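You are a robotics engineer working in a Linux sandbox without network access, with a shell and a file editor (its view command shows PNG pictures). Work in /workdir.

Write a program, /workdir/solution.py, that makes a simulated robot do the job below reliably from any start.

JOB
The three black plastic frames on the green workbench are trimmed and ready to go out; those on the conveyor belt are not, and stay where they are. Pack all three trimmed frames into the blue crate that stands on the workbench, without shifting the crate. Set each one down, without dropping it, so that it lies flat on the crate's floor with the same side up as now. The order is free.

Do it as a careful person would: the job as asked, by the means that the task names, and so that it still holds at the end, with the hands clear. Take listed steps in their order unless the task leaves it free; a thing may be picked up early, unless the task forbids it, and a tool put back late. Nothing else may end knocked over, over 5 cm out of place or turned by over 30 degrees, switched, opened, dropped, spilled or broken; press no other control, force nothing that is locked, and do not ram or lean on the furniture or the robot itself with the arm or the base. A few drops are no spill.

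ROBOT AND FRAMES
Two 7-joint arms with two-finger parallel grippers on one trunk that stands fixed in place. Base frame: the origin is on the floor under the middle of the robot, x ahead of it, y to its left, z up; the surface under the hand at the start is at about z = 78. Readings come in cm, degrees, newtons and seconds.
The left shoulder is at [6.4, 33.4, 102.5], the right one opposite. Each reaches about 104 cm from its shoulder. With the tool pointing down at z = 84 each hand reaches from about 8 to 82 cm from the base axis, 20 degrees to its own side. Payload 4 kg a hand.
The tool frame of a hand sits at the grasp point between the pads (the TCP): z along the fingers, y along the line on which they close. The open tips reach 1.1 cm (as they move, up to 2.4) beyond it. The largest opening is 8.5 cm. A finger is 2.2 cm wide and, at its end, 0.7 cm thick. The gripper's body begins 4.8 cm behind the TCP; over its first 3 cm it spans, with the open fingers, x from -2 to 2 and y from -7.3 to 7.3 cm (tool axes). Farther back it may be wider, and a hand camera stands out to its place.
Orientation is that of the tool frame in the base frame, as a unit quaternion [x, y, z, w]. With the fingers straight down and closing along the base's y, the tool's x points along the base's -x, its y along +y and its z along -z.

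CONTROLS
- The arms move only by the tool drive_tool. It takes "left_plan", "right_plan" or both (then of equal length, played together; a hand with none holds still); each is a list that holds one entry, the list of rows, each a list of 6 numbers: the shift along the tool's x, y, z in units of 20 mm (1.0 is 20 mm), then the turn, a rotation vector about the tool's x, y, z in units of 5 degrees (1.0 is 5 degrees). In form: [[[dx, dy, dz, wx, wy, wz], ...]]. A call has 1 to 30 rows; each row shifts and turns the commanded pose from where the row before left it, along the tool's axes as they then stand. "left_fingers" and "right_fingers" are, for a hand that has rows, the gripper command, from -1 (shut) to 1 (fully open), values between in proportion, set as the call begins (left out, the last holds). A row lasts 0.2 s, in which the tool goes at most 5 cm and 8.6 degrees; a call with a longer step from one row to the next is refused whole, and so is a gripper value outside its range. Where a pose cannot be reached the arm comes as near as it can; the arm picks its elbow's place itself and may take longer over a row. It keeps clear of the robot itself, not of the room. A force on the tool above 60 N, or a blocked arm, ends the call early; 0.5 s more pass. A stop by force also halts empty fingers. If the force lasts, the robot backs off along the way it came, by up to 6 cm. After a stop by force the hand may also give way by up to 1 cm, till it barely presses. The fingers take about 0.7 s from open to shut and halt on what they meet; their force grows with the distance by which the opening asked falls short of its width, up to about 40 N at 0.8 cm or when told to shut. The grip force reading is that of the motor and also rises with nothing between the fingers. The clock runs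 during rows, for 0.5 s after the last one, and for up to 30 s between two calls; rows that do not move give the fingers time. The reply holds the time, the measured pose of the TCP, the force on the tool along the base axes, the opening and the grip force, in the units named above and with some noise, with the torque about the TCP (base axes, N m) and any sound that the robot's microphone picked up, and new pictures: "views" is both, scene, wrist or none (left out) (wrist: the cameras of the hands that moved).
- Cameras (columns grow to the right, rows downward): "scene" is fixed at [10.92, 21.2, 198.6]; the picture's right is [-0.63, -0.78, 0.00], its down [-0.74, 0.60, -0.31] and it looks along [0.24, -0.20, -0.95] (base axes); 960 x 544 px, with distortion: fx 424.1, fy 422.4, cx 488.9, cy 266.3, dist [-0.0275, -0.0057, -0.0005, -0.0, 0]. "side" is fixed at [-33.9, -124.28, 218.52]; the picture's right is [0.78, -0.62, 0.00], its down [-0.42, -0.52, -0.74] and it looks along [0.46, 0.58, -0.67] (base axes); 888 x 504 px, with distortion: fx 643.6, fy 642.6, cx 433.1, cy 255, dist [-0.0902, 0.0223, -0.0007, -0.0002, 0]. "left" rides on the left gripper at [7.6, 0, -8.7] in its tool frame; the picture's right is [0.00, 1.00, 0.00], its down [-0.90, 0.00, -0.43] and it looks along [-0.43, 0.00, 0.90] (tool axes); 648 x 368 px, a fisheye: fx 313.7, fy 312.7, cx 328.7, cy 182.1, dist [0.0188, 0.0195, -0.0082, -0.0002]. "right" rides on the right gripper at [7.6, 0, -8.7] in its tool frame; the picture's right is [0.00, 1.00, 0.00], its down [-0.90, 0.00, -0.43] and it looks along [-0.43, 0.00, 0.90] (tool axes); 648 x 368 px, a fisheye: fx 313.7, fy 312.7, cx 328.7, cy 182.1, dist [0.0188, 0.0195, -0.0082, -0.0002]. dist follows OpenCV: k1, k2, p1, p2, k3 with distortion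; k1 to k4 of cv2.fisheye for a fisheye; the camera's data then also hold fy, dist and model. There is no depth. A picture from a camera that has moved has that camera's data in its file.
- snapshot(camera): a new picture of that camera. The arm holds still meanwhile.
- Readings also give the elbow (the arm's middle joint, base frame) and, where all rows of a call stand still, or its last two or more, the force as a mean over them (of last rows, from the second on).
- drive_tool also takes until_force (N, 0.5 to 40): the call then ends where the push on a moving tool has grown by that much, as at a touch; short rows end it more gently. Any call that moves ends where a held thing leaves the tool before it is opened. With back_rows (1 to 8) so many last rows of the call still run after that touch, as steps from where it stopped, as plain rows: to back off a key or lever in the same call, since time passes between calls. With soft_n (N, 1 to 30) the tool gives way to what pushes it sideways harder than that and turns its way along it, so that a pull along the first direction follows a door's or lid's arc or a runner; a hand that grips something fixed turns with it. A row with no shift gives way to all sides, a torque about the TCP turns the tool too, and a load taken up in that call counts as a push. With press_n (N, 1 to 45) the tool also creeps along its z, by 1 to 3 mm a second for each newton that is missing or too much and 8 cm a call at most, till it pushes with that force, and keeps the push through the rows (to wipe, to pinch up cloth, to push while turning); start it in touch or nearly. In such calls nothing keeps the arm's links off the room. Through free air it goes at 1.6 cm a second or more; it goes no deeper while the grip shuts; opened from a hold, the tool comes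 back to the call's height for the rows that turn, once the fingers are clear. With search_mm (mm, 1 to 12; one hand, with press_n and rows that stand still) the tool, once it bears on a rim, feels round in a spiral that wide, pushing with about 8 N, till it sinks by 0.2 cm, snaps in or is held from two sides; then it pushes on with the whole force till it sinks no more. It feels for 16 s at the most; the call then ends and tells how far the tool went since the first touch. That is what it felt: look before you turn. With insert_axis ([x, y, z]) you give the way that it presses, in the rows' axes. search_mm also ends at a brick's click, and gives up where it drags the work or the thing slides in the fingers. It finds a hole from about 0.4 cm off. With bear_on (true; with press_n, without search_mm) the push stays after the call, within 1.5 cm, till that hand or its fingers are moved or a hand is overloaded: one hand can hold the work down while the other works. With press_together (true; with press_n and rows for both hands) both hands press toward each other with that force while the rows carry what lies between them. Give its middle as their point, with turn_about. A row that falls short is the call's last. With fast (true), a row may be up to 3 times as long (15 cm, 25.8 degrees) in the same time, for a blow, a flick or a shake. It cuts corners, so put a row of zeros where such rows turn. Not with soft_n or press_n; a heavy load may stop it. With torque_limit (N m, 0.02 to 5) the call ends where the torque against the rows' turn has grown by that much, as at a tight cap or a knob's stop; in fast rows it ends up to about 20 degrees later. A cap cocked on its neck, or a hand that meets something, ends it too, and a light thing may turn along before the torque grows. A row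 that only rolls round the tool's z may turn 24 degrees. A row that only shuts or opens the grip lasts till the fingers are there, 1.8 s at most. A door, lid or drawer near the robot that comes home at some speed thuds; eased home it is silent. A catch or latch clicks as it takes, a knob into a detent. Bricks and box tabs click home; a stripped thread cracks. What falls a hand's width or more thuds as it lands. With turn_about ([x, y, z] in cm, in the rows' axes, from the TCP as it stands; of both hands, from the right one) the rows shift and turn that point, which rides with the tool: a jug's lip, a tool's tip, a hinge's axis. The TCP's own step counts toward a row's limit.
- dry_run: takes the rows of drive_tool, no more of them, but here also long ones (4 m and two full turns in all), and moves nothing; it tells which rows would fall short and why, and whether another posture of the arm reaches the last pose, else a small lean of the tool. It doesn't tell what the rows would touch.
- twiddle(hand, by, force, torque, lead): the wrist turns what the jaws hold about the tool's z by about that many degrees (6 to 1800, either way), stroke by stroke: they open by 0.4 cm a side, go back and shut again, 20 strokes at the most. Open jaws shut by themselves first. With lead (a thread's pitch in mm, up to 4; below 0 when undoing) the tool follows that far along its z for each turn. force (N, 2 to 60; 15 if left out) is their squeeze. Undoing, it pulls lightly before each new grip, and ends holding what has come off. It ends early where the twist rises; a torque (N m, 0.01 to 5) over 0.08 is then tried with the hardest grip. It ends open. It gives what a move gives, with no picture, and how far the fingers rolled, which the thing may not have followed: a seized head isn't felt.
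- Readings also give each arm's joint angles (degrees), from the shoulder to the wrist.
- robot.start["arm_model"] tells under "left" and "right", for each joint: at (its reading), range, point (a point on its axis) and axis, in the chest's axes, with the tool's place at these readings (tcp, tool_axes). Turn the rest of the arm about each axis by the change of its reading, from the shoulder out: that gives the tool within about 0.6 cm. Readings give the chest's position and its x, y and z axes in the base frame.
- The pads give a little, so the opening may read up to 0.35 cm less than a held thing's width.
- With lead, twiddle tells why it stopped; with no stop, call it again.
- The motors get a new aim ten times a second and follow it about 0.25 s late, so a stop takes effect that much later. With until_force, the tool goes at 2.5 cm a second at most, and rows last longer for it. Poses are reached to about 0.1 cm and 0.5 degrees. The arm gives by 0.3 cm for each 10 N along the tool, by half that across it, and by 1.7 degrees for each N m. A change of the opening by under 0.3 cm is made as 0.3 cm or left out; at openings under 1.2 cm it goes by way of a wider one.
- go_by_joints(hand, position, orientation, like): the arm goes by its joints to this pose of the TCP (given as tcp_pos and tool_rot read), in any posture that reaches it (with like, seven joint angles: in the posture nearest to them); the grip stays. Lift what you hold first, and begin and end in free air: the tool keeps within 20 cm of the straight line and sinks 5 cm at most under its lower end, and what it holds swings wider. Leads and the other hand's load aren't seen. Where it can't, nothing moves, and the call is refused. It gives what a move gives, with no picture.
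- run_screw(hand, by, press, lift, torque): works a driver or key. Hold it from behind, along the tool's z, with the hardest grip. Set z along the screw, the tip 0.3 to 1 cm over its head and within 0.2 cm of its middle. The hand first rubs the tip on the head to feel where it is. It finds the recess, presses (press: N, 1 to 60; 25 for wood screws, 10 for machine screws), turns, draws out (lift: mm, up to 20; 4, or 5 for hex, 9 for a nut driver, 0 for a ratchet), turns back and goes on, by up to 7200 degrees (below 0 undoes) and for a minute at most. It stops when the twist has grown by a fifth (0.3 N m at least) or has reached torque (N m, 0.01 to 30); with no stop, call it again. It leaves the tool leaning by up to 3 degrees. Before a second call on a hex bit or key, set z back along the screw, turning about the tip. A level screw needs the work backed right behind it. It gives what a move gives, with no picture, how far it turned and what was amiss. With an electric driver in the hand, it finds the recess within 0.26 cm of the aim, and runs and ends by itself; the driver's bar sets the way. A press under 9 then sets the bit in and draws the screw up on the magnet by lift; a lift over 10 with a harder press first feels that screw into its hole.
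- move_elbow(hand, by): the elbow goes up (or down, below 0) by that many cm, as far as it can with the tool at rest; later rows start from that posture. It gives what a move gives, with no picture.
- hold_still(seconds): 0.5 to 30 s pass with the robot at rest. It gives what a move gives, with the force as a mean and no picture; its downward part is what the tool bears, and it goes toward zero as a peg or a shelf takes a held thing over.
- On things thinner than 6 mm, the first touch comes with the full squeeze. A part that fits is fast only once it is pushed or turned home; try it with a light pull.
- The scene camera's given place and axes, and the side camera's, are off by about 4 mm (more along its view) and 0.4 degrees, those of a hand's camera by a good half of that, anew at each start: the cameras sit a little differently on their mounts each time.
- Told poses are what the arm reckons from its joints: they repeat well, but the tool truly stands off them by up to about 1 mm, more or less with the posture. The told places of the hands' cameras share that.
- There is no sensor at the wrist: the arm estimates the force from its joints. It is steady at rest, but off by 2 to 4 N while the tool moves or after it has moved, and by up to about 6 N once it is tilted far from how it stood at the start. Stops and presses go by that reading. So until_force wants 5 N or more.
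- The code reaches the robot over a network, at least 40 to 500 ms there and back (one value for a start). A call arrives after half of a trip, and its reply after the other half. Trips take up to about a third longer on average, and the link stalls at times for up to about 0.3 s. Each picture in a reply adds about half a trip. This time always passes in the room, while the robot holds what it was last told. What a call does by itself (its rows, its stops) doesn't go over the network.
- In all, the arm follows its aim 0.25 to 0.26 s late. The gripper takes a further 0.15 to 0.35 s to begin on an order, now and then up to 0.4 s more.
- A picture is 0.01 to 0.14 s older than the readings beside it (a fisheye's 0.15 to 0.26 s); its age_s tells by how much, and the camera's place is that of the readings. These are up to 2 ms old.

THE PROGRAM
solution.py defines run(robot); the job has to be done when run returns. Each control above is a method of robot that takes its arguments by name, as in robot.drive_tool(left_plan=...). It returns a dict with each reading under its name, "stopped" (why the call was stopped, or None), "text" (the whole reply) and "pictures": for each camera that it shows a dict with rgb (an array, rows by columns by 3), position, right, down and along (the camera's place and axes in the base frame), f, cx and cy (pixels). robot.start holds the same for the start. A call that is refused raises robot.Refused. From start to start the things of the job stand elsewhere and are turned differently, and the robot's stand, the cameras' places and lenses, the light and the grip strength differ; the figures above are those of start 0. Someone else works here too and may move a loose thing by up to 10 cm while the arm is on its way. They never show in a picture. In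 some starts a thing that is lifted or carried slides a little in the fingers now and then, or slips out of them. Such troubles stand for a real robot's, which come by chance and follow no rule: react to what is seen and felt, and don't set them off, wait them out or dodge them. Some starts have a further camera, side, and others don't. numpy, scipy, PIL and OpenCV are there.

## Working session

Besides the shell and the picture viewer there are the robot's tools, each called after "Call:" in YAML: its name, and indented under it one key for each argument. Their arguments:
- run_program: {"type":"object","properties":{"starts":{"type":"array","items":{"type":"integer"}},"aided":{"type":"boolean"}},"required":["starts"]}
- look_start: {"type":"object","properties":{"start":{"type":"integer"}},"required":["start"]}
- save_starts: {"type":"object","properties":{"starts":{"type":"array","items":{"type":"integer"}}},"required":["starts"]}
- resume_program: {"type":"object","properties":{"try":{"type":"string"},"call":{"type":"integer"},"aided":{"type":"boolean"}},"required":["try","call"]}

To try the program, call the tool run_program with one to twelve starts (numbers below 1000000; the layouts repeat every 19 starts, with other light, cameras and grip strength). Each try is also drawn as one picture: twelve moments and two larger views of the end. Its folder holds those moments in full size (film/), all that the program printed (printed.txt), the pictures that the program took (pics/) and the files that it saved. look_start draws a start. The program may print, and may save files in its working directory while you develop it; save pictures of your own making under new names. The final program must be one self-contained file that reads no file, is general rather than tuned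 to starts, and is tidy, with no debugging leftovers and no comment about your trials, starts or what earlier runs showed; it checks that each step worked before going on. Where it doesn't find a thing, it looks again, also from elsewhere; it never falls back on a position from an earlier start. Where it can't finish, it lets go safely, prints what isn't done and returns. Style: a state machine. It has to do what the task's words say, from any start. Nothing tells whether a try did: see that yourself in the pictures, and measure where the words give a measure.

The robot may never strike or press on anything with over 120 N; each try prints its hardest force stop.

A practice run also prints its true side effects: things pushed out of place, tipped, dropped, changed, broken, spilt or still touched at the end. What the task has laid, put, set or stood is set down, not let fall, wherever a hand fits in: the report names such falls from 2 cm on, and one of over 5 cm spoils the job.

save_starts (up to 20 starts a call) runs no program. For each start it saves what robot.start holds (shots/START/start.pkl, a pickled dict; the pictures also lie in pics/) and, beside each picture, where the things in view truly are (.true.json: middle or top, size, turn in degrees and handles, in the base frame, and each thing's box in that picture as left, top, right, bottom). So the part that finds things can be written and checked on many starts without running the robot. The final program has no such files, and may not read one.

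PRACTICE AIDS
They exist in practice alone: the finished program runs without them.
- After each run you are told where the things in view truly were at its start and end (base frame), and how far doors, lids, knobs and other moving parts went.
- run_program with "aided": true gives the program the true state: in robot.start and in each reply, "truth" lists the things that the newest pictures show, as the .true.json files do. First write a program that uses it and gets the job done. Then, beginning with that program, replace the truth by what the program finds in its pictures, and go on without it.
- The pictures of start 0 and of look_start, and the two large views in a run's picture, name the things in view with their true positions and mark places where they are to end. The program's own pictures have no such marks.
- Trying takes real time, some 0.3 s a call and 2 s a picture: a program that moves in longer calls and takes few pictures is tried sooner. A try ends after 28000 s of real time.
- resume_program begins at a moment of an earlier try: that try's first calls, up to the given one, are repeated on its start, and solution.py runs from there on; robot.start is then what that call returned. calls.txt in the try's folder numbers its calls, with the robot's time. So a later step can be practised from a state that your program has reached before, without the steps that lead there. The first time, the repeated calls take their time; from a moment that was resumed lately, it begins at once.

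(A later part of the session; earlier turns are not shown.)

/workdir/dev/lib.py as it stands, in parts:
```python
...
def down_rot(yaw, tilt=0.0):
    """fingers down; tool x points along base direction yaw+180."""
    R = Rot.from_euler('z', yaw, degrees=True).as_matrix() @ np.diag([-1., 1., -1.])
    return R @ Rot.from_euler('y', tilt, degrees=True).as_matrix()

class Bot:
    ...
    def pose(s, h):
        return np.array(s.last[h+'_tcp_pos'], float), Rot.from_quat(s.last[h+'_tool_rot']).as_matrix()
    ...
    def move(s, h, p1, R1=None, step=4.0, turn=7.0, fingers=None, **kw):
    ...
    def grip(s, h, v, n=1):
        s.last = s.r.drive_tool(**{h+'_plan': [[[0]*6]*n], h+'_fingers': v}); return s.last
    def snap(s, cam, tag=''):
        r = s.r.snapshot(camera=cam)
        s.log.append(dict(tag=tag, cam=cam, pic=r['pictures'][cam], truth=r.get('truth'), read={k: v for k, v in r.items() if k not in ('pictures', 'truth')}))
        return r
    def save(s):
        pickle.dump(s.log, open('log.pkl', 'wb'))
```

View /workdir/dev/m1.png

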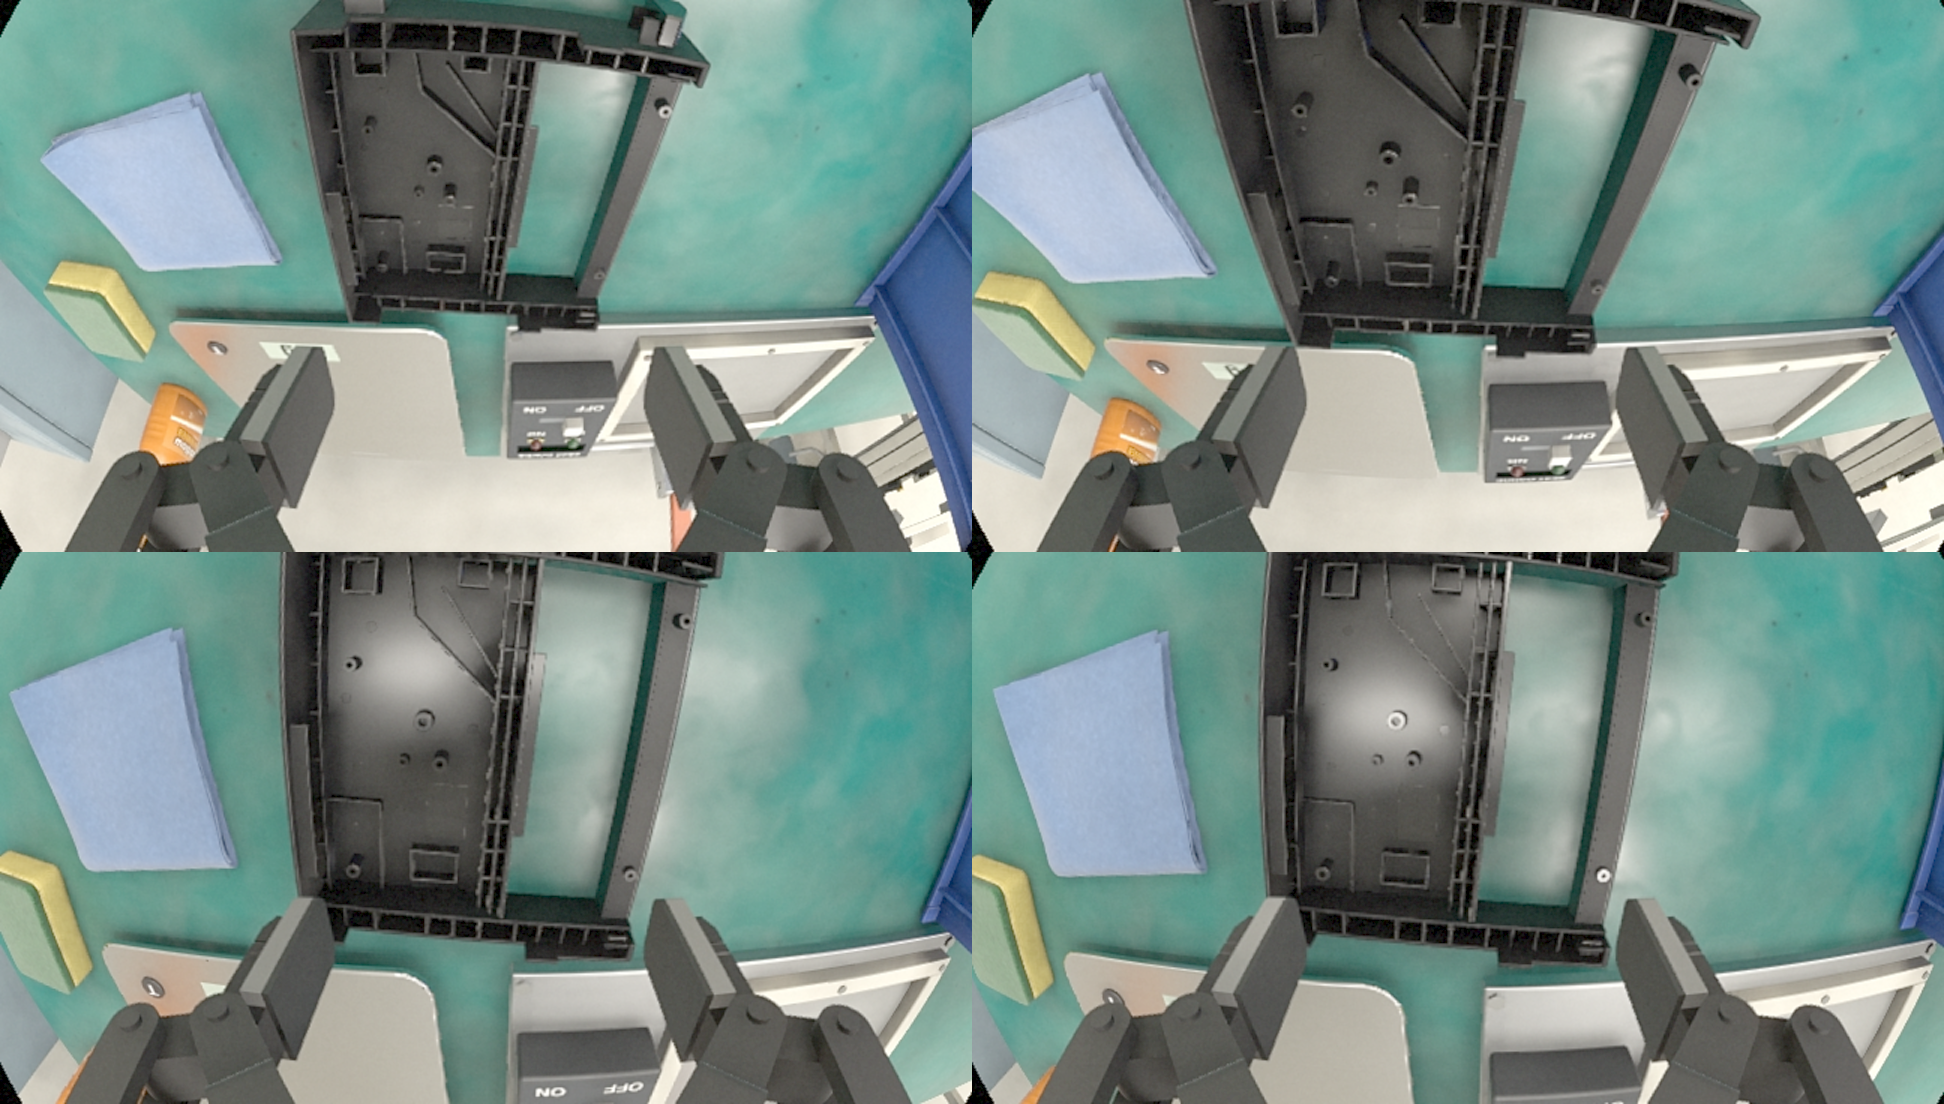

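View /workdir/dev/m2.png

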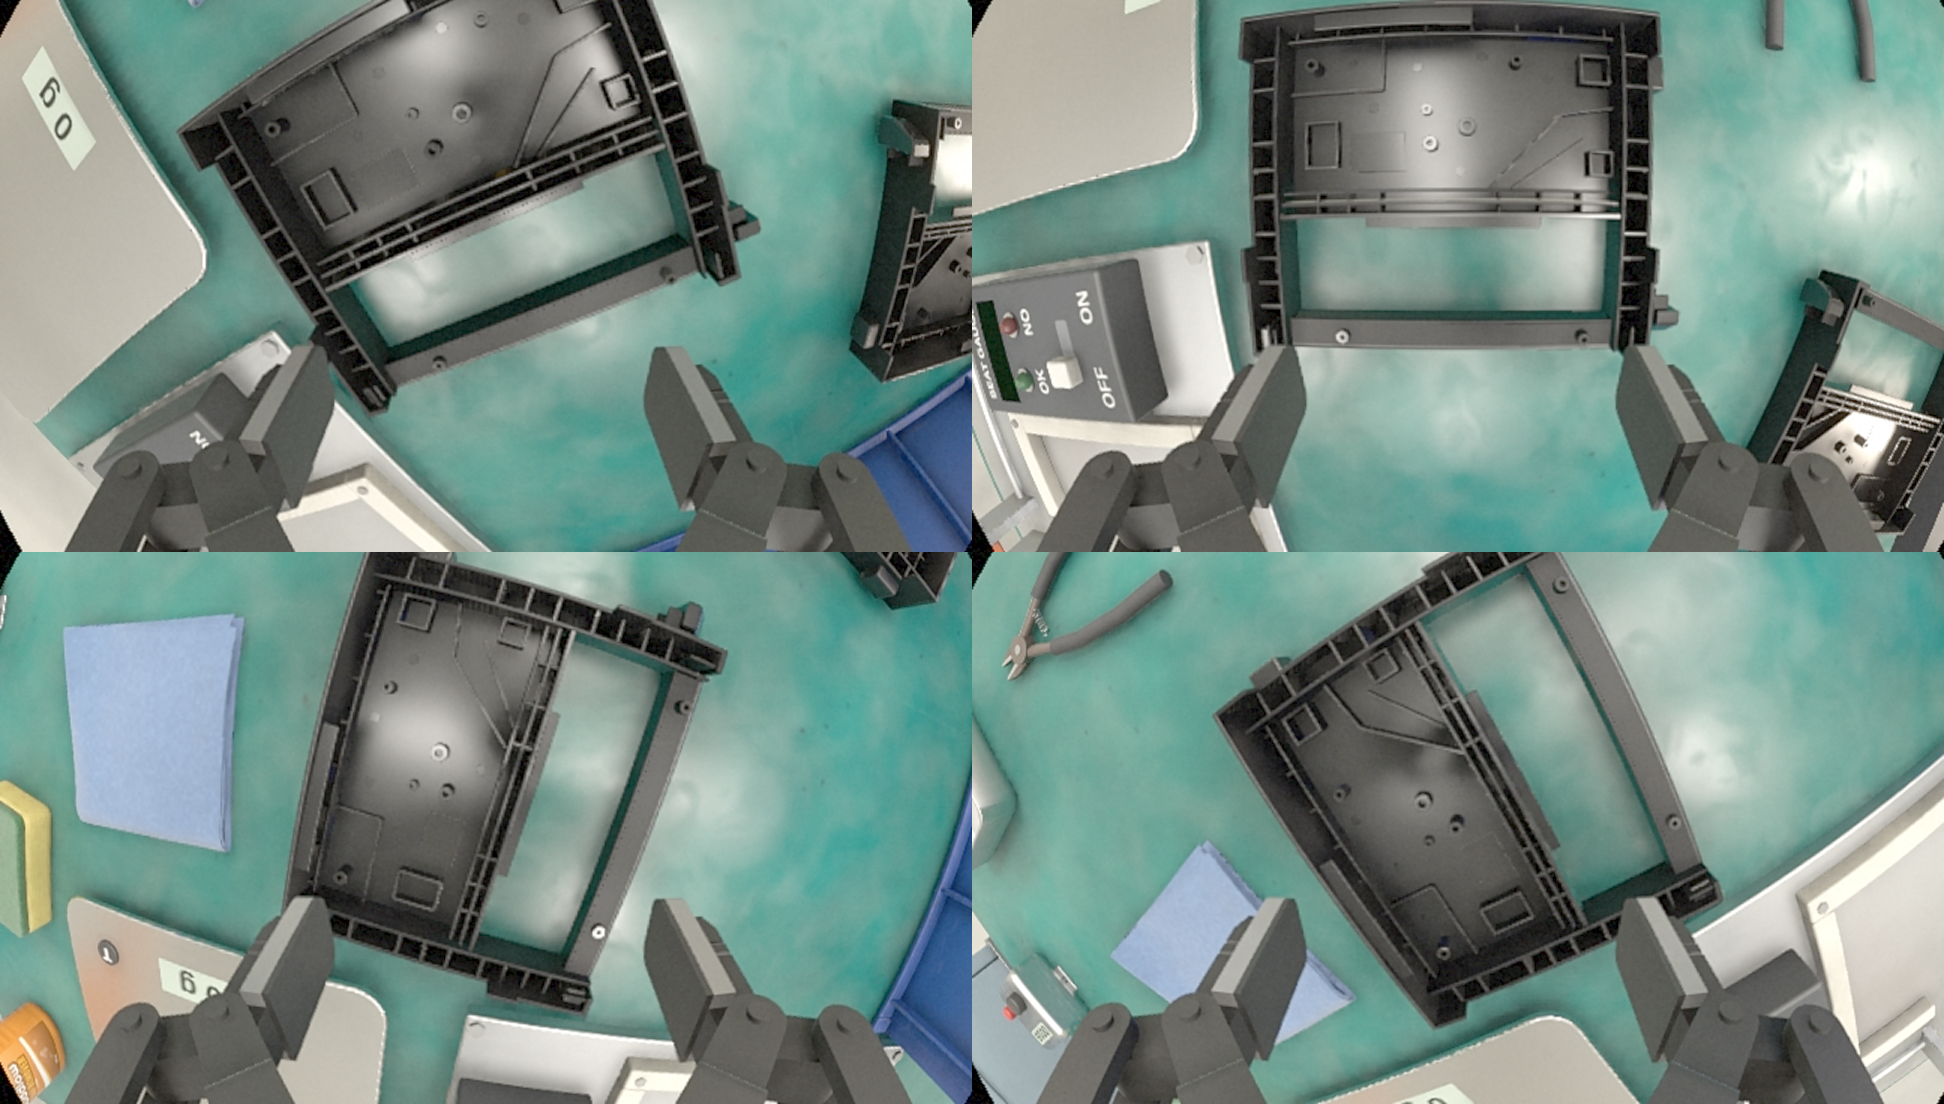

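```bash
cd /workdir; cat > dev/cam.py <<'EOF'
import numpy as np, cv2
def project(pic, P):
    P = np.asarray(P, float)
    d = P - np.asarray(pic['position'])
    x, y, z = d @ np.asarray(pic['right']), d @ np.asarray(pic['down']), d @ np.asarray(pic['along'])
    k = pic['dist']
    if pic['model'] == 'fisheye':
        r = np.hypot(x, y) + 1e-9
        t = np.arctan2(r, z); t2 = t*t
        s = t*(1+t2*(k[0]+t2*(k[1]+t2*(k[2]+t2*k[3]))))/r
        a, b = x*s, y*s
    else:
        a, b = x/z, y/z
        r2 = a*a+b*b
        g = 1+r2*(k[0]+r2*(k[1]+r2*k[4]))
        a, b = a*g+2*k[2]*a*b+k[3]*(r2+2*a*a), b*g+k[2]*(r2+2*b*b)+2*k[3]*a*b
    return np.stack([pic['f']*a+pic['cx'], pic['fy']*b+pic['cy']], -1)
def rectify(pic, c, yaw, z, half=(12, 10), res=30):
    xs = np.arange(-half[0], half[0], 1/res); ys = np.arange(half[1], -half[1], -1/res)
    X, Y = np.meshgrid(xs, ys); a = np.radians(yaw)
    P = np.stack([c[0]+X*np.cos(a)-Y*np.sin(a), c[1]+X*np.sin(a)+Y*np.cos(a), np.full_like(X, z)], -1)
    uv = project(pic, P).astype(np.float32)
    return cv2.remap(np.ascontiguousarray(pic['rgb'][..., ::-1]), uv[..., 0], uv[..., 1], cv2.INTER_CUBIC)
def grid(im, half=(12, 10), res=30):
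    im = im.copy()
    for x in range(-half[0], half[0]+1):
        u = int((x+half[0])*res); cv2.line(im, (u, 0), (u, 8), (0, 0, 255)); 
        if x % 2 == 0: cv2.putText(im, str(x), (u-6, 22), 0, .4, (0, 0, 255))
        for y in range(-half[1], half[1]+1):
            v = int((half[1]-y)*res); cv2.circle(im, (u, v), 1, (0, 255, 255) if x and y else (0,0,255), -1)
            if x == -half[0] and y % 2 == 0: cv2.putText(im, str(y), (4, v+4), 0, .4, (0, 0, 255))
    return im
LUT = (255*(np.arange(256)/255)**0.55).astype(np.uint8)
EOF
python3 -c "
import sys; sys.path.insert(0,'dev')
from cam import *; import pickle
L=pickle.load(open('runs/002_start0/log.pkl','rb'))
rows=[]
for z in (81.6,78.3):
    rows.append(np.hstack([grid(LUT[rectify(L[i]['pic'],(65.3,-57.6),-5,z,res=40)],res=40) for i in (5,6)]))
cv2.imwrite('dev/m1.png',np.vstack(rows))
"
cat > dev/explore2.py <<'EOF'

def run(robot):
    b = Bot(robot)
    h = 'right'
    c = np.array([40.8, -42.0]); yaw = 158.0
    c = np.array([65.3, -57.6]); yaw = -5.0
    a = np.radians(yaw); M = np.array([[np.cos(a), -np.sin(a)], [np.sin(a), np.cos(a)]])
    b.move(h, [55, -55, 95], down_rot(yaw), fingers=-1)
    def probe(name, xy, ty):
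        w = c + M @ np.array(xy)
        R = down_rot(yaw+ty)
        b.move(h, [*w, 85.2], R)
        r = b.move(h, [*w, 78.5], R, step=0.3, until_force=5)
        p, _ = b.pose(h)
        print(name, xy, 'z', p[2], 'local', np.round(M.T @ (p[:2]-c), 2), r['right_wrist_force'], r['stopped'], r['right_finger_gap'])
        b.move(h, [*w, 85.2], R)
    probe('bench', (-12.5, 0), 0)
    for y in (-7.0, -5, -3, -1, 0.5, 2, 4, 6, 7):
        probe('mid', (0, y), 0)
    for y in (-7.0, 6.5):
        probe('x-4', (-4, y), 0)
    for y in (-5, 0, 5):
        probe('end', (-8.8, y), 90)
    for x in (-11, -10.4, -7.4, -6.8, -6.2):
        probe('endx', (x, -1), 90)
    b.move(h, [55, -55, 100], down_rot(0), fingers=1)
    r = b.snap('right'); print([t for t in r['truth'] if 'frame' in t['name']])
    b.save()
EOF
cat dev/lib.py dev/explore2.py > solution.py
```

```text
(no output)
```

View /workdir/dev/m1.png

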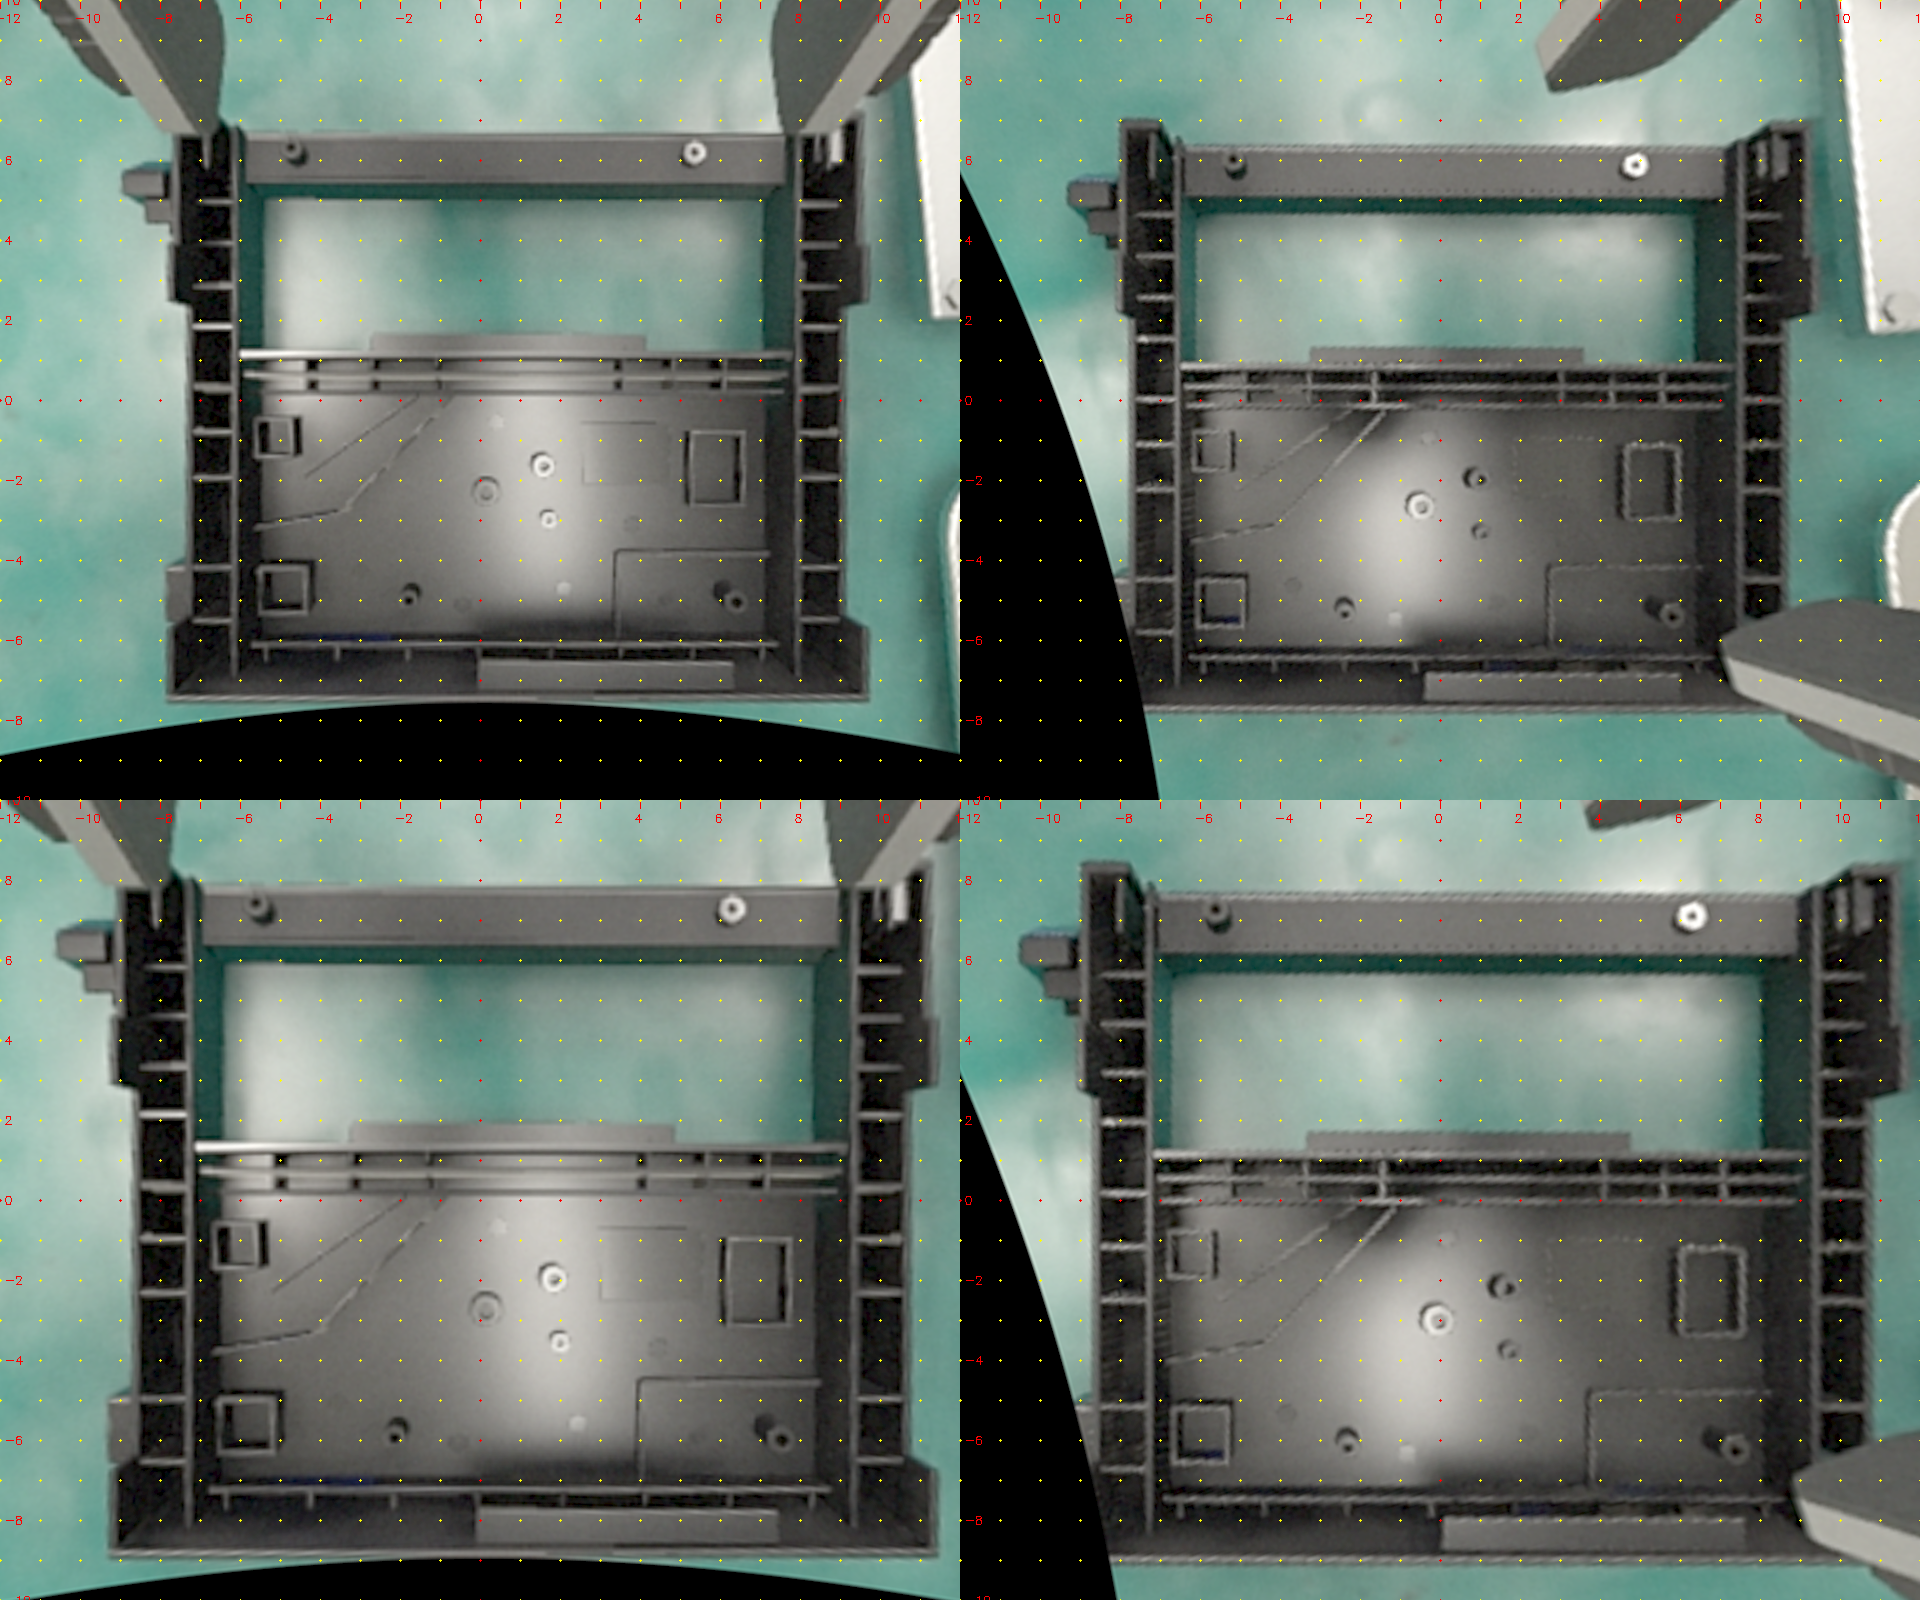

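Call:
run_program:
  starts: [0]
  aided: true

```text
start 0: the program ran to its end; ended at 111 s after 63 calls; force stops 0; side effects: none; picture: runs/003_start0/film.png
truly, at the start (base frame, cm): plastic frame middle [65.3, -57.6, 79.8], turned -5.0 degrees; blue crate top [57.0, 0.0, 78.6], turned -90.0 degrees; plastic frame middle [40.8, -42.0, 79.8], turned 158.0 degrees; plastic frame middle [37.8, 43.1, 79.8], turned 9.0 degrees; blue crate middle [57.0, 0.0, 90.5], turned -90.0 degrees; sprue nippers middle [42.2, -70.2, 78.5], turned -90.0 degrees; black nipper handle middle [46.4, -69.9, 78.5], turned to 20.0 degrees (shut 0.0, open 20.0)
truly, at the end (base frame, cm): plastic frame middle [65.2, -57.6, 79.8], turned -5.0 degrees; blue crate top [57.0, 0.0, 78.6], turned -90.0 degrees; plastic frame middle [40.8, -42.0, 79.8], turned 158.0 degrees; plastic frame middle [37.8, 43.1, 79.8], turned 9.0 degrees; blue crate middle [57.0, 0.0, 90.5], turned -90.0 degrees; black nipper handle middle [46.4, -69.9, 78.5], turned to 20.0 degrees (shut 0.0, open 20.0); sprue nippers middle [42.2, -70.2, 78.5], turned -90.0 degrees; blue wiping cloth middle [66.5, -77.0, 78.3], its own corners [[60.1, -71.3, 78.1], [60.0, -71.9, 78.3], [60.3, -71.9, 78.4], [60.6, -71.4, 78.6]], 27% lying open; gauge switch middle [86.0, -51.2, 83.3], slid to 0.0 (shut 0.0, open 1.8); top drawer middle [47.6, -72.5, 65.0], slid to 0.0 (shut 0.0, open 38.0); kitchen scale tare button middle [80.7, -79.4, 79.9], slid to -0.0 (shut 0.0, open 0.2); offcut tin middle [43.0, -88.0, 79.7], turned -90.0 degrees; count key middle [58.7, -95.9, 82.4], slid to -0.0 (shut 0.0, open 0.5)
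truly, parts that move: black nipper handle turns from 0 (shut) to 20 (open) degrees: 20 at the start, 20 to 20 on the way, 20 at the end; gauge switch slides from 0 (shut) to 18 (open) mm: 0 at the start, 0 to 0 on the way, 0 at the end; top drawer slides from 0 (shut) to 380 (open) mm: 0 at the start, 0 to 0 on the way, 0 at the end; kitchen scale tare button slides from 0 (shut) to 2 (open) mm: -0 at the start, -0 to -0 on the way, -0 at the end; count key slides from 0 (shut) to 5 (open) mm: -0 at the start, -0 to -0 on the way, -0 at the end; middle drawer slides from 0 (shut) to 380 (open) mm: 0 at the start, 0 to 0 on the way, 0 at the end; zero key slides from 0 (shut) to 5 (open) mm: -0 at the start, -0 to -0 on the way, -0 at the end; gauge arm turns from 0 (shut) to 108 (open) degrees: 108 at the start, 108 to 108 on the way, 108 at the end
row's line, as far along as the tool got 0.0
x-4 (-4, 6.5) z 82.04 local [-3.99  6.48] [2.3, -0.8, 1.2] stopped in row 13 (right hand): the force on the tool changed by as much as was asked; the commanded pose now lies on the row's line, as far along as the tool got 0.0
end (-8.8, -5) z 83.75 local [-8.72 -5.04] [1.8, -0.6, 0.9] stopped in row 7 (right hand): the force on the tool changed by as much as was asked; the commanded pose now lies on the row's line, as far along as the tool got 0.0
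end (-8.8, 0) z 82.2 local [-8.83  0.01] [0.5, -0.7, 2.2] stopped in row 12 (right hand): the force on the tool changed by as much as was asked; the commanded pose now lies on the row's line, as far along as the tool got 0.0
end (-8.8, 5) z 83.49 local [-8.85  5.04] [1.7, -0.8, 1.6] stopped in row 8 (right hand): the force on the tool changed by as much as was asked; the commanded pose now lies on the row's line, as far along as the tool got 0.0
endx (-11, -1) z 80.4 local [-10.96  -1.09] [2.3, -2.5, 0.9] stopped in row 19 (right hand): the force on the tool changed by as much as was asked; the commanded pose now lies on the row's line, as far along as the tool got 0.0
endx (-10.4, -1) z 80.37 local [-10.42  -0.94] [0.8, -2.2, 1.7] stopped in row 19 (right hand): the force on the tool changed by as much as was asked; the commanded pose now lies on the row's line, as far along as the tool got 0.0
endx (-7.4, -1) z 82.76 local [-7.38 -1.07] [1.2, 0.5, 1.0] stopped in row 11 (right hand): the force on the tool changed by as much as was asked; the commanded pose now lies on the row's line, as far along as the tool got 0.0
endx (-6.8, -1) z 82.75 local [-6.74 -1.05] [0.3, -3.0, 3.0] stopped in row 11 (right hand): the force on the tool changed by as much as was asked; the commanded pose now lies on the row's line, as far along as the tool got 0.0
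endx (-6.2, -1) z 82.68 local [-6.15 -1.01] [1.2, -1.6, 0.5] stopped in row 11 (right hand): the force on the tool changed by as much as was asked; the commanded pose now lies on the row's line, as far along as the tool got 0.0
[{'name': 'plastic frame', 'centre': [65.2, -57.6, 79.8], 'size': [19.0, 15.0, 3.6], 'yaw': -5.0, 'tilt': 0, 'foot_top_z': [78.0, 81.6]}, {'name': 'plastic frame', 'centre': [40.8, -42.0, 79.8], 'size': [19.0, 15.0, 3.6], 'yaw': 158.0, 'tilt': 0, 'foot_top_z': [78.0, 81.6]}, {'name': 'plastic frame', 'centre': [37.8, 43.1, 79.8], 'size': [19.0, 15.0, 3.6], 'yaw': 9.0, 'tilt': 0, 'foot_top_z': [78.0, 81.6]}]
```

```bash
cd /workdir; cut -c1-110 runs/003_start0/printed.txt
```

```text
bench (-12.5, 0) z 80.38 local [-12.41  -0.06] [-0.2, -0.8, 1.8] stopped in row 19 (right hand): the force on 
mid (0, -7.0) z 83.94 local [ 0.01 -7.01] [0.7, -2.2, 3.3] stopped in row 6 (right hand): the force on the too
mid (0, -5) z 80.59 local [-0.11 -4.96] [-0.7, -2.3, 2.2] stopped in row 18 (right hand): the force on the too
mid (0, -3) z 81.27 local [-0.   -2.96] [2.2, -0.7, 1.2] stopped in row 16 (right hand): the force on the tool
mid (0, -1) z 80.59 local [-0.01 -1.05] [2.5, -0.9, 0.9] stopped in row 18 (right hand): the force on the tool
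mid (0, 0.5) z 82.37 local [0.11 0.48] [1.0, -2.3, 2.4] stopped in row 12 (right hand): the force on the tool 
mid (0, 2) z 82.27 local [-0.01  1.97] [1.3, -2.4, 0.4] stopped in row 12 (right hand): the force on the tool 
mid (0, 4) z 80.37 local [0.04 4.04] [0.6, 0.2, 1.4] stopped in row 19 (right hand): the force on the tool cha
mid (0, 6) z 82.07 local [-0.    6.01] [0.0, -1.4, 2.8] stopped in row 14 (right hand): the force on the tool 
mid (0, 7) z 82.06 local [0.09 7.05] [2.6, -2.1, 0.0] stopped in row 14 (right hand): the force on the tool ch
x-4 (-4, -7.0) z 83.97 local [-3.97 -7.04] [1.0, -1.8, 2.5] stopped in row 7 (right hand): the force on the to
x-4 (-4, 6.5) z 82.04 local [-3.99  6.48] [2.3, -0.8, 1.2] stopped in row 13 (right hand): the force on the to
end (-8.8, -5) z 83.75 local [-8.72 -5.04] [1.8, -0.6, 0.9] stopped in row 7 (right hand): the force on the to
end (-8.8, 0) z 82.2 local [-8.83  0.01] [0.5, -0.7, 2.2] stopped in row 12 (right hand): the force on the too
end (-8.8, 5) z 83.49 local [-8.85  5.04] [1.7, -0.8, 1.6] stopped in row 8 (right hand): the force on the too
endx (-11, -1) z 80.4 local [-10.96  -1.09] [2.3, -2.5, 0.9] stopped in row 19 (right hand): the force on the 
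endx (-10.4, -1) z 80.37 local [-10.42  -0.94] [0.8, -2.2, 1.7] stopped in row 19 (right hand): the force on t
endx (-7.4, -1) z 82.76 local [-7.38 -1.07] [1.2, 0.5, 1.0] stopped in row 11 (right hand): the force on the t
endx (-6.8, -1) z 82.75 local [-6.74 -1.05] [0.3, -3.0, 3.0] stopped in row 11 (right hand): the force on the 
endx (-6.2, -1) z 82.68 local [-6.15 -1.01] [1.2, -1.6, 0.5] stopped in row 11 (right hand): the force on the 
[{'name': 'plastic frame', 'centre': [65.2, -57.6, 79.8], 'size': [19.0, 15.0, 3.6], 'yaw': -5.0, 'tilt': 0, '
```

```bash
cd /workdir; cat > dev/explore3.py <<'EOF'

def run(robot):
    b = Bot(robot)
    h = 'right'
    def frame(r, near):
        return min((t for t in r['truth'] if 'frame' in t['name']), key=lambda t: np.linalg.norm(np.array(t['centre'][:2])-near))
    c = np.array([65.3, -57.6]); yaw = -5.0
    b.move(h, [55, -55, 100], down_rot(90))
    for ty, tilt, dist in [(90, 0, 26), (90, 25, 26), (130, 15, 24), (175, 0, 24), (175, 25, 24), (175, 45, 26), (220, 20, 24), (220, 40, 26), (265, 0, 24), (265, 25, 24), (265, -15, 24), (175, 25, 19)]:
        R = down_rot(ty, tilt)
        look = R @ np.array([-0.3, 0, 0.954])
        p = np.array([*c, 79.8]) - look*dist - R @ np.array([7.6, 0, -8.7])
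        p[2] = max(p[2], 87)
        r = b.move(h, p, R)
        print(ty, tilt, np.round(p, 1), r['right_tcp_pos'], r['right_joint angles'])
        b.snap(h, 'view')
    for gx, tip in ((1.5, 0.5), (3.0, 0.5), (0.8, 0.8), (-4.8, 0.8)):
        a = np.radians(yaw); M = np.array([[np.cos(a), -np.sin(a)], [np.sin(a), np.cos(a)]])
        w = c + M @ np.array([gx, 0.8])
        R = down_rot(yaw+180)
        b.move(h, [*w, 86], R, fingers=-0.3)
        b.move(h, [*w, 86], R)
        b.snap(h, 'pre')
        r = b.move(h, [*w, 80.35+tip], R, step=0.5, until_force=6)
        print('down', r['right_tcp_pos'], r['right_finger_gap'], r['stopped'])
        b.snap(h, 'at')
        r = b.grip(h, -1)
        print('shut', r['right_tcp_pos'], r['right_finger_gap'], r['right_gripper_force'], r['right_wrist_force'])
        print(frame(b.snap(h, 'shut'), c))
        r = b.move(h, [*w, 90], R, step=1.5)
        print('up', r['right_tcp_pos'], r['right_finger_gap'], r['right_gripper_force'], r['right_wrist_force'])
        print(frame(b.snap(h, 'up'), c))
        b.snap('side', 'up')
        r = b.move(h, [*w, 82], R, step=1.5)
        r = b.move(h, [*w, 79.5], R, step=0.3, until_force=6)
        print('set', r['right_tcp_pos'], r['right_finger_gap'], r['right_wrist_force'])
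        b.grip(h, -0.3)
        b.move(h, [*w, 88], R, step=1.5)
        f = frame(b.snap(h, 'after'), c); print(f)
        c = np.array(f['centre'][:2]); yaw = f['yaw']
    for v in (1, 0.5, 0, -0.3, -0.6, -1):
        r = b.grip(h, v); print(v, r['right_finger_gap'])
        b.snap(h, 'open')
    b.save()
EOF
cat dev/lib.py dev/explore3.py > solution.py
```

```text
(no output)
```

Call:
run_program:
  starts: [0]
  aided: true

```text
start 0: the program ran to its end; ended at 100 s after 97 calls; force stops 0; side effects: none; picture: runs/004_start0/film.png
truly, at the start (base frame, cm): plastic frame middle [65.3, -57.6, 79.8], turned -5.0 degrees; blue crate top [57.0, 0.0, 78.6], turned -90.0 degrees; plastic frame middle [40.8, -42.0, 79.8], turned 158.0 degrees; plastic frame middle [37.8, 43.1, 79.8], turned 9.0 degrees; blue crate middle [57.0, 0.0, 90.5], turned -90.0 degrees; sprue nippers middle [42.2, -70.2, 78.5], turned -90.0 degrees; black nipper handle middle [46.4, -69.9, 78.5], turned to 20.0 degrees (shut 0.0, open 20.0)
truly, at the end (base frame, cm): plastic frame middle [65.5, -57.9, 79.8], turned -5.0 degrees; blue crate top [57.0, 0.0, 78.6], turned -90.0 degrees; plastic frame middle [40.8, -42.0, 79.8], turned 158.0 degrees; plastic frame middle [37.8, 43.1, 79.8], turned 9.0 degrees; black nipper handle middle [46.4, -69.9, 78.5], turned to 20.0 degrees (shut 0.0, open 20.0); blue wiping cloth middle [66.5, -77.0, 78.3], its own corners [[60.1, -71.3, 78.1], [60.0, -71.9, 78.3], [60.3, -71.9, 78.4], [60.6, -71.4, 78.6]], 27% lying open; sprue nippers middle [42.2, -70.2, 78.5], turned -90.0 degrees; gauge switch middle [86.0, -51.2, 83.3], slid to 0.0 (shut 0.0, open 1.8); blue crate middle [57.0, 0.0, 90.5], turned -90.0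 degrees; top drawer middle [47.6, -72.5, 65.0], slid to 0.0 (shut 0.0, open 38.0); kitchen scale tare button middle [80.7, -79.4, 79.9], slid to -0.0 (shut 0.0, open 0.2); kitchen scale middle [92.0, -72.0, 78.9], turned -90.0 degrees; offcut tin middle [43.0, -88.0, 79.7], turned -90.0 degrees; sponge middle [77.0, -90.0, 79.6]; count key middle [58.7, -95.9, 82.4], slid to -0.0 (shut 0.0, open 0.5); zero key middle [58.7, -98.4, 82.4], slid to -0.0 (shut 0.0, open 0.5)
truly, parts that move: black nipper handle turns from 0 (shut) to 20 (open) degrees: 20 at the start, 20 to 20 on the way, 20 at the end; gauge switch slides from 0 (shut) to 18 (open) mm: 0 at the start, 0 to 0 on the way, 0 at the end; top drawer slides from 0 (shut) to 380 (open) mm: 0 at the start, 0 to 0 on the way, 0 at the end; kitchen scale tare button slides from 0 (shut) to 2 (open) mm: -0 at the start, -0 to -0 on the way, -0 at the end; count key slides from 0 (shut) to 5 (open) mm: -0 at the start, -0 to -0 on the way, -0 at the end; zero key slides from 0 (shut) to 5 (open) mm: -0 at the start, -0 to -0 on the way, -0 at the end; gauge arm turns from 0 (shut) to 108 (open) degrees: 108 at the start, 108 to 108 on the way, 108 at the end; middle drawer slides from 0 (shut) to 380 (open) mm: 0 at the start, 0 to 0 on the way, 0 at the end
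lastic frame', 'centre': [65.3, -57.6, 79.8], 'size': [19.0, 15.0, 3.6], 'yaw': -5.0, 'tilt': 0, 'foot_top_z': [78.0, 81.6]}
up [66.88, -56.93, 90.0] 1.2 39.6 [1.5, -1.0, 0.6]
{'name': 'plastic frame', 'centre': [65.3, -57.5, 88.9], 'size': [19.0, 15.0, 3.6], 'yaw': -5.0, 'tilt': 0, 'foot_top_z': [87.0, 90.8]}
set [66.84, -56.92, 80.92] 1.2 [0.2, -0.3, 0.1]
{'name': 'plastic frame', 'centre': [65.3, -57.9, 79.8], 'size': [19.0, 15.0, 3.6], 'yaw': -5.0, 'tilt': 0, 'foot_top_z': [78.0, 81.6]}
down [68.31, -57.42, 80.84] 3.0 None
shut [68.28, -57.4, 80.82] 1.2 39.6 [-1.0, -0.2, 1.3]
{'name': 'plastic frame', 'centre': [65.3, -57.9, 79.8], 'size': [19.0, 15.0, 3.6], 'yaw': -5.0, 'tilt': 0, 'foot_top_z': [78.0, 81.6]}
up [68.41, -57.41, 90.09] 1.2 40.1 [0.7, -0.6, -2.5]
{'name': 'plastic frame', 'centre': [65.4, -57.9, 89.0], 'size': [19.0, 15.0, 3.6], 'yaw': -5.0, 'tilt': 0, 'foot_top_z': [87.1, 90.9]}
set [68.33, -57.39, 80.86] 1.2 [0.5, -1.7, 1.7]
{'name': 'plastic frame', 'centre': [65.3, -57.9, 79.8], 'size': [19.0, 15.0, 3.6], 'yaw': -5.0, 'tilt': 0, 'foot_top_z': [78.0, 81.6]}
down [66.07, -57.19, 81.07] 3.0 None
shut [66.07, -57.19, 81.1] 1.2 40.3 [3.3, -1.9, 1.5]
{'name': 'plastic frame', 'centre': [65.3, -57.9, 79.8], 'size': [19.0, 15.0, 3.6], 'yaw': -5.0, 'tilt': 0, 'foot_top_z': [78.0, 81.6]}
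up [66.19, -57.17, 90.01] 1.2 40.0 [0.4, -0.9, 0.1]
{'name': 'plastic frame', 'centre': [65.5, -57.8, 88.7], 'size': [19.0, 15.0, 3.6], 'yaw': -5.0, 'tilt': 0, 'foot_top_z': [86.9, 90.5]}
set [66.25, -57.18, 81.11] 1.2 [-0.3, -0.9, -0.4]
{'name': 'plastic frame', 'centre': [65.5, -57.9, 79.8], 'size': [19.0, 15.0, 3.6], 'yaw': -5.0, 'tilt': 0, 'foot_top_z': [78.0, 81.6]}
down [60.78, -56.69, 81.67] 3.0 stopped in row 10 (right hand): the force on the tool changed by as much as was asked; the commanded pose now lies on the row's line, as far along as the tool got
shut [60.8, -56.68, 81.77] 1.2 40.2 [2.1, -1.8, 1.7]
{'name': 'plastic frame', 'centre': [65.5, -57.8, 79.8], 'size': [19.0, 15.0, 3.6], 'yaw': -5.0, 'tilt': 0, 'foot_top_z': [78.0, 81.6]}
up [60.79, -56.69, 89.84] 1.2 39.6 [1.7, 0.0, -0.5]
{'name': 'plastic frame', 'centre': [65.5, -57.9, 87.9], 'size': [19.0, 15.0, 3.6], 'yaw': -5.0, 'tilt': 0, 'foot_top_z': [86.1, 89.7]}
set [60.78, -56.7, 81.8] 1.2 [1.9, 0.6, -1.2]
{'name': 'plastic frame', 'centre': [65.5, -57.9, 79.8], 'size': [19.0, 15.0, 3.6], 'yaw': -5.0, 'tilt': 0, 'foot_top_z': [78.0, 81.6]}
1 8.52
0.5 6.44
0 4.24
-0.3 3.04
-0.6 1.72
-1 0.0
```

```bash
cd /workdir; head -16 runs/004_start0/printed.txt | cut -c1-200; python3 -c "
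import sys; sys.path.insert(0,'dev')
from cam import *; import pickle
L=pickle.load(open('runs/004_start0/log.pkl','rb'))
print([(i,l['tag']) for i,l in enumerate(L)])
ims=[LUT[cv2.resize(L[i]['pic']['rgb'][...,::-1],None,fx=1.5,fy=1.5,interpolation=cv2.INTER_CUBIC)] for i in (12,13,14,15,5,10)]
cv2.imwrite('dev/m1.png',np.vstack([np.hstack(ims[i:i+2]) for i in (0,2,4)]))
cv2.imwrite('dev/m2.png',cv2.resize(L[16]['pic']['rgb'][120:420,380:700,::-1],None,fx=4,fy=4,interpolation=cv2.INTER_CUBIC))
"
```

```text
90 0 [ 65.3 -57.8  95.9] [65.37, -57.72, 95.9] [-13.9, 52.6, 27.7, 42.2, -21.7, 88.9, -58.0]
90 25 [ 65.3 -51.   94.5] [65.25, -51.01, 94.41] [13.3, 48.5, 40.1, 64.6, -4.9, 68.1, -74.2]
130 15 [ 62.7 -54.5  93.4] [62.69, -54.58, 93.49] [-4.7, 37.2, 21.2, 78.6, -6.7, 52.7, -25.8]
175 0 [ 64.9 -57.6  94. ] [64.87, -57.55, 93.89] [-20.7, 50.9, 6.2, 46.7, -5.1, 82.8, 20.2]
175 25 [ 59.  -57.   92.5] [58.99, -57.01, 92.55] [-24.6, 29.1, 7.3, 97.5, -25.5, 32.6, 44.4]
175 45 [ 54.1 -56.6  91.3] [54.1, -56.61, 91.4] [-77.9, 38.5, -54.9, 122.7, -39.8, -9.7, 77.3]
220 20 [ 61.3 -61.   93. ] [61.28, -60.99, 92.9] [-44.3, 45.5, -16.3, 65.0, -8.4, 65.7, 76.8]
220 40 [ 57.5 -64.2  92.3] [57.55, -63.99, 92.29] [-65.1, 48.7, -28.6, 75.1, -22.2, 58.5, 97.5]
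265 0 [ 65.3 -58.   94. ] [65.2, -58.17, 93.98] [-28.7, 52.9, -16.2, 44.3, 12.7, 84.1, 102.0]
265 25 [ 64.7 -63.9  92.5] [64.81, -62.96, 92.67] [-36.0, 73.8, -22.5, 3.8, 2.5, 112.2, 113.8]
265 -15 [ 65.6 -54.3  93.6] [65.65, -54.34, 93.69] [-15.4, 48.1, -6.8, 55.2, 20.7, 76.2, 91.0]
175 25 [ 59.6 -57.1  87.5] [59.56, -57.17, 87.44] [-33.3, 34.7, -5.3, 99.1, -17.8, 24.2, 39.2]
down [66.94, -56.87, 81.04] 2.96 None
shut [66.92, -56.93, 80.9] 1.2 40.3 [1.6, -3.0, 1.9]
{'name': 'plastic frame', 'centre': [65.3, -57.6, 79.8], 'size': [19.0, 15.0, 3.6], 'yaw': -5.0, 'tilt': 0, 'foot_top_z': [78.0, 81.6]}
up [66.88, -56.93, 90.0] 1.2 39.6 [1.5, -1.0, 0.6]
[(0, 'view'), (1, 'view'), (2, 'view'), (3, 'view'), (4, 'view'), (5, 'view'), (6, 'view'), (7, 'view'), (8, 'view'), (9, 'view'), (10, 'view'), (11, 'view'), (12, 'pre'), (13, 'at'), (14, 'shut'), (15, 'up'), (16, 'up'), (17, 'after'), (18, 'pre'), (19, 'at'), (20, 'shut'), (21, 'up'), (22, 'up'), (23, 'after'), (24, 'pre'), (25, 'at'), (26, 'shut'), (27, 'up'), (28, 'up'), (29, 'after'), (30, 'pre'), (31, 'at'), (32, 'shut'), (33, 'up'), (34, 'up'), (35, 'after'), (36, 'open'), (37, 'open'), (38, 'open'), (39, 'open'), (40, 'open'), (41, 'open')]
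```

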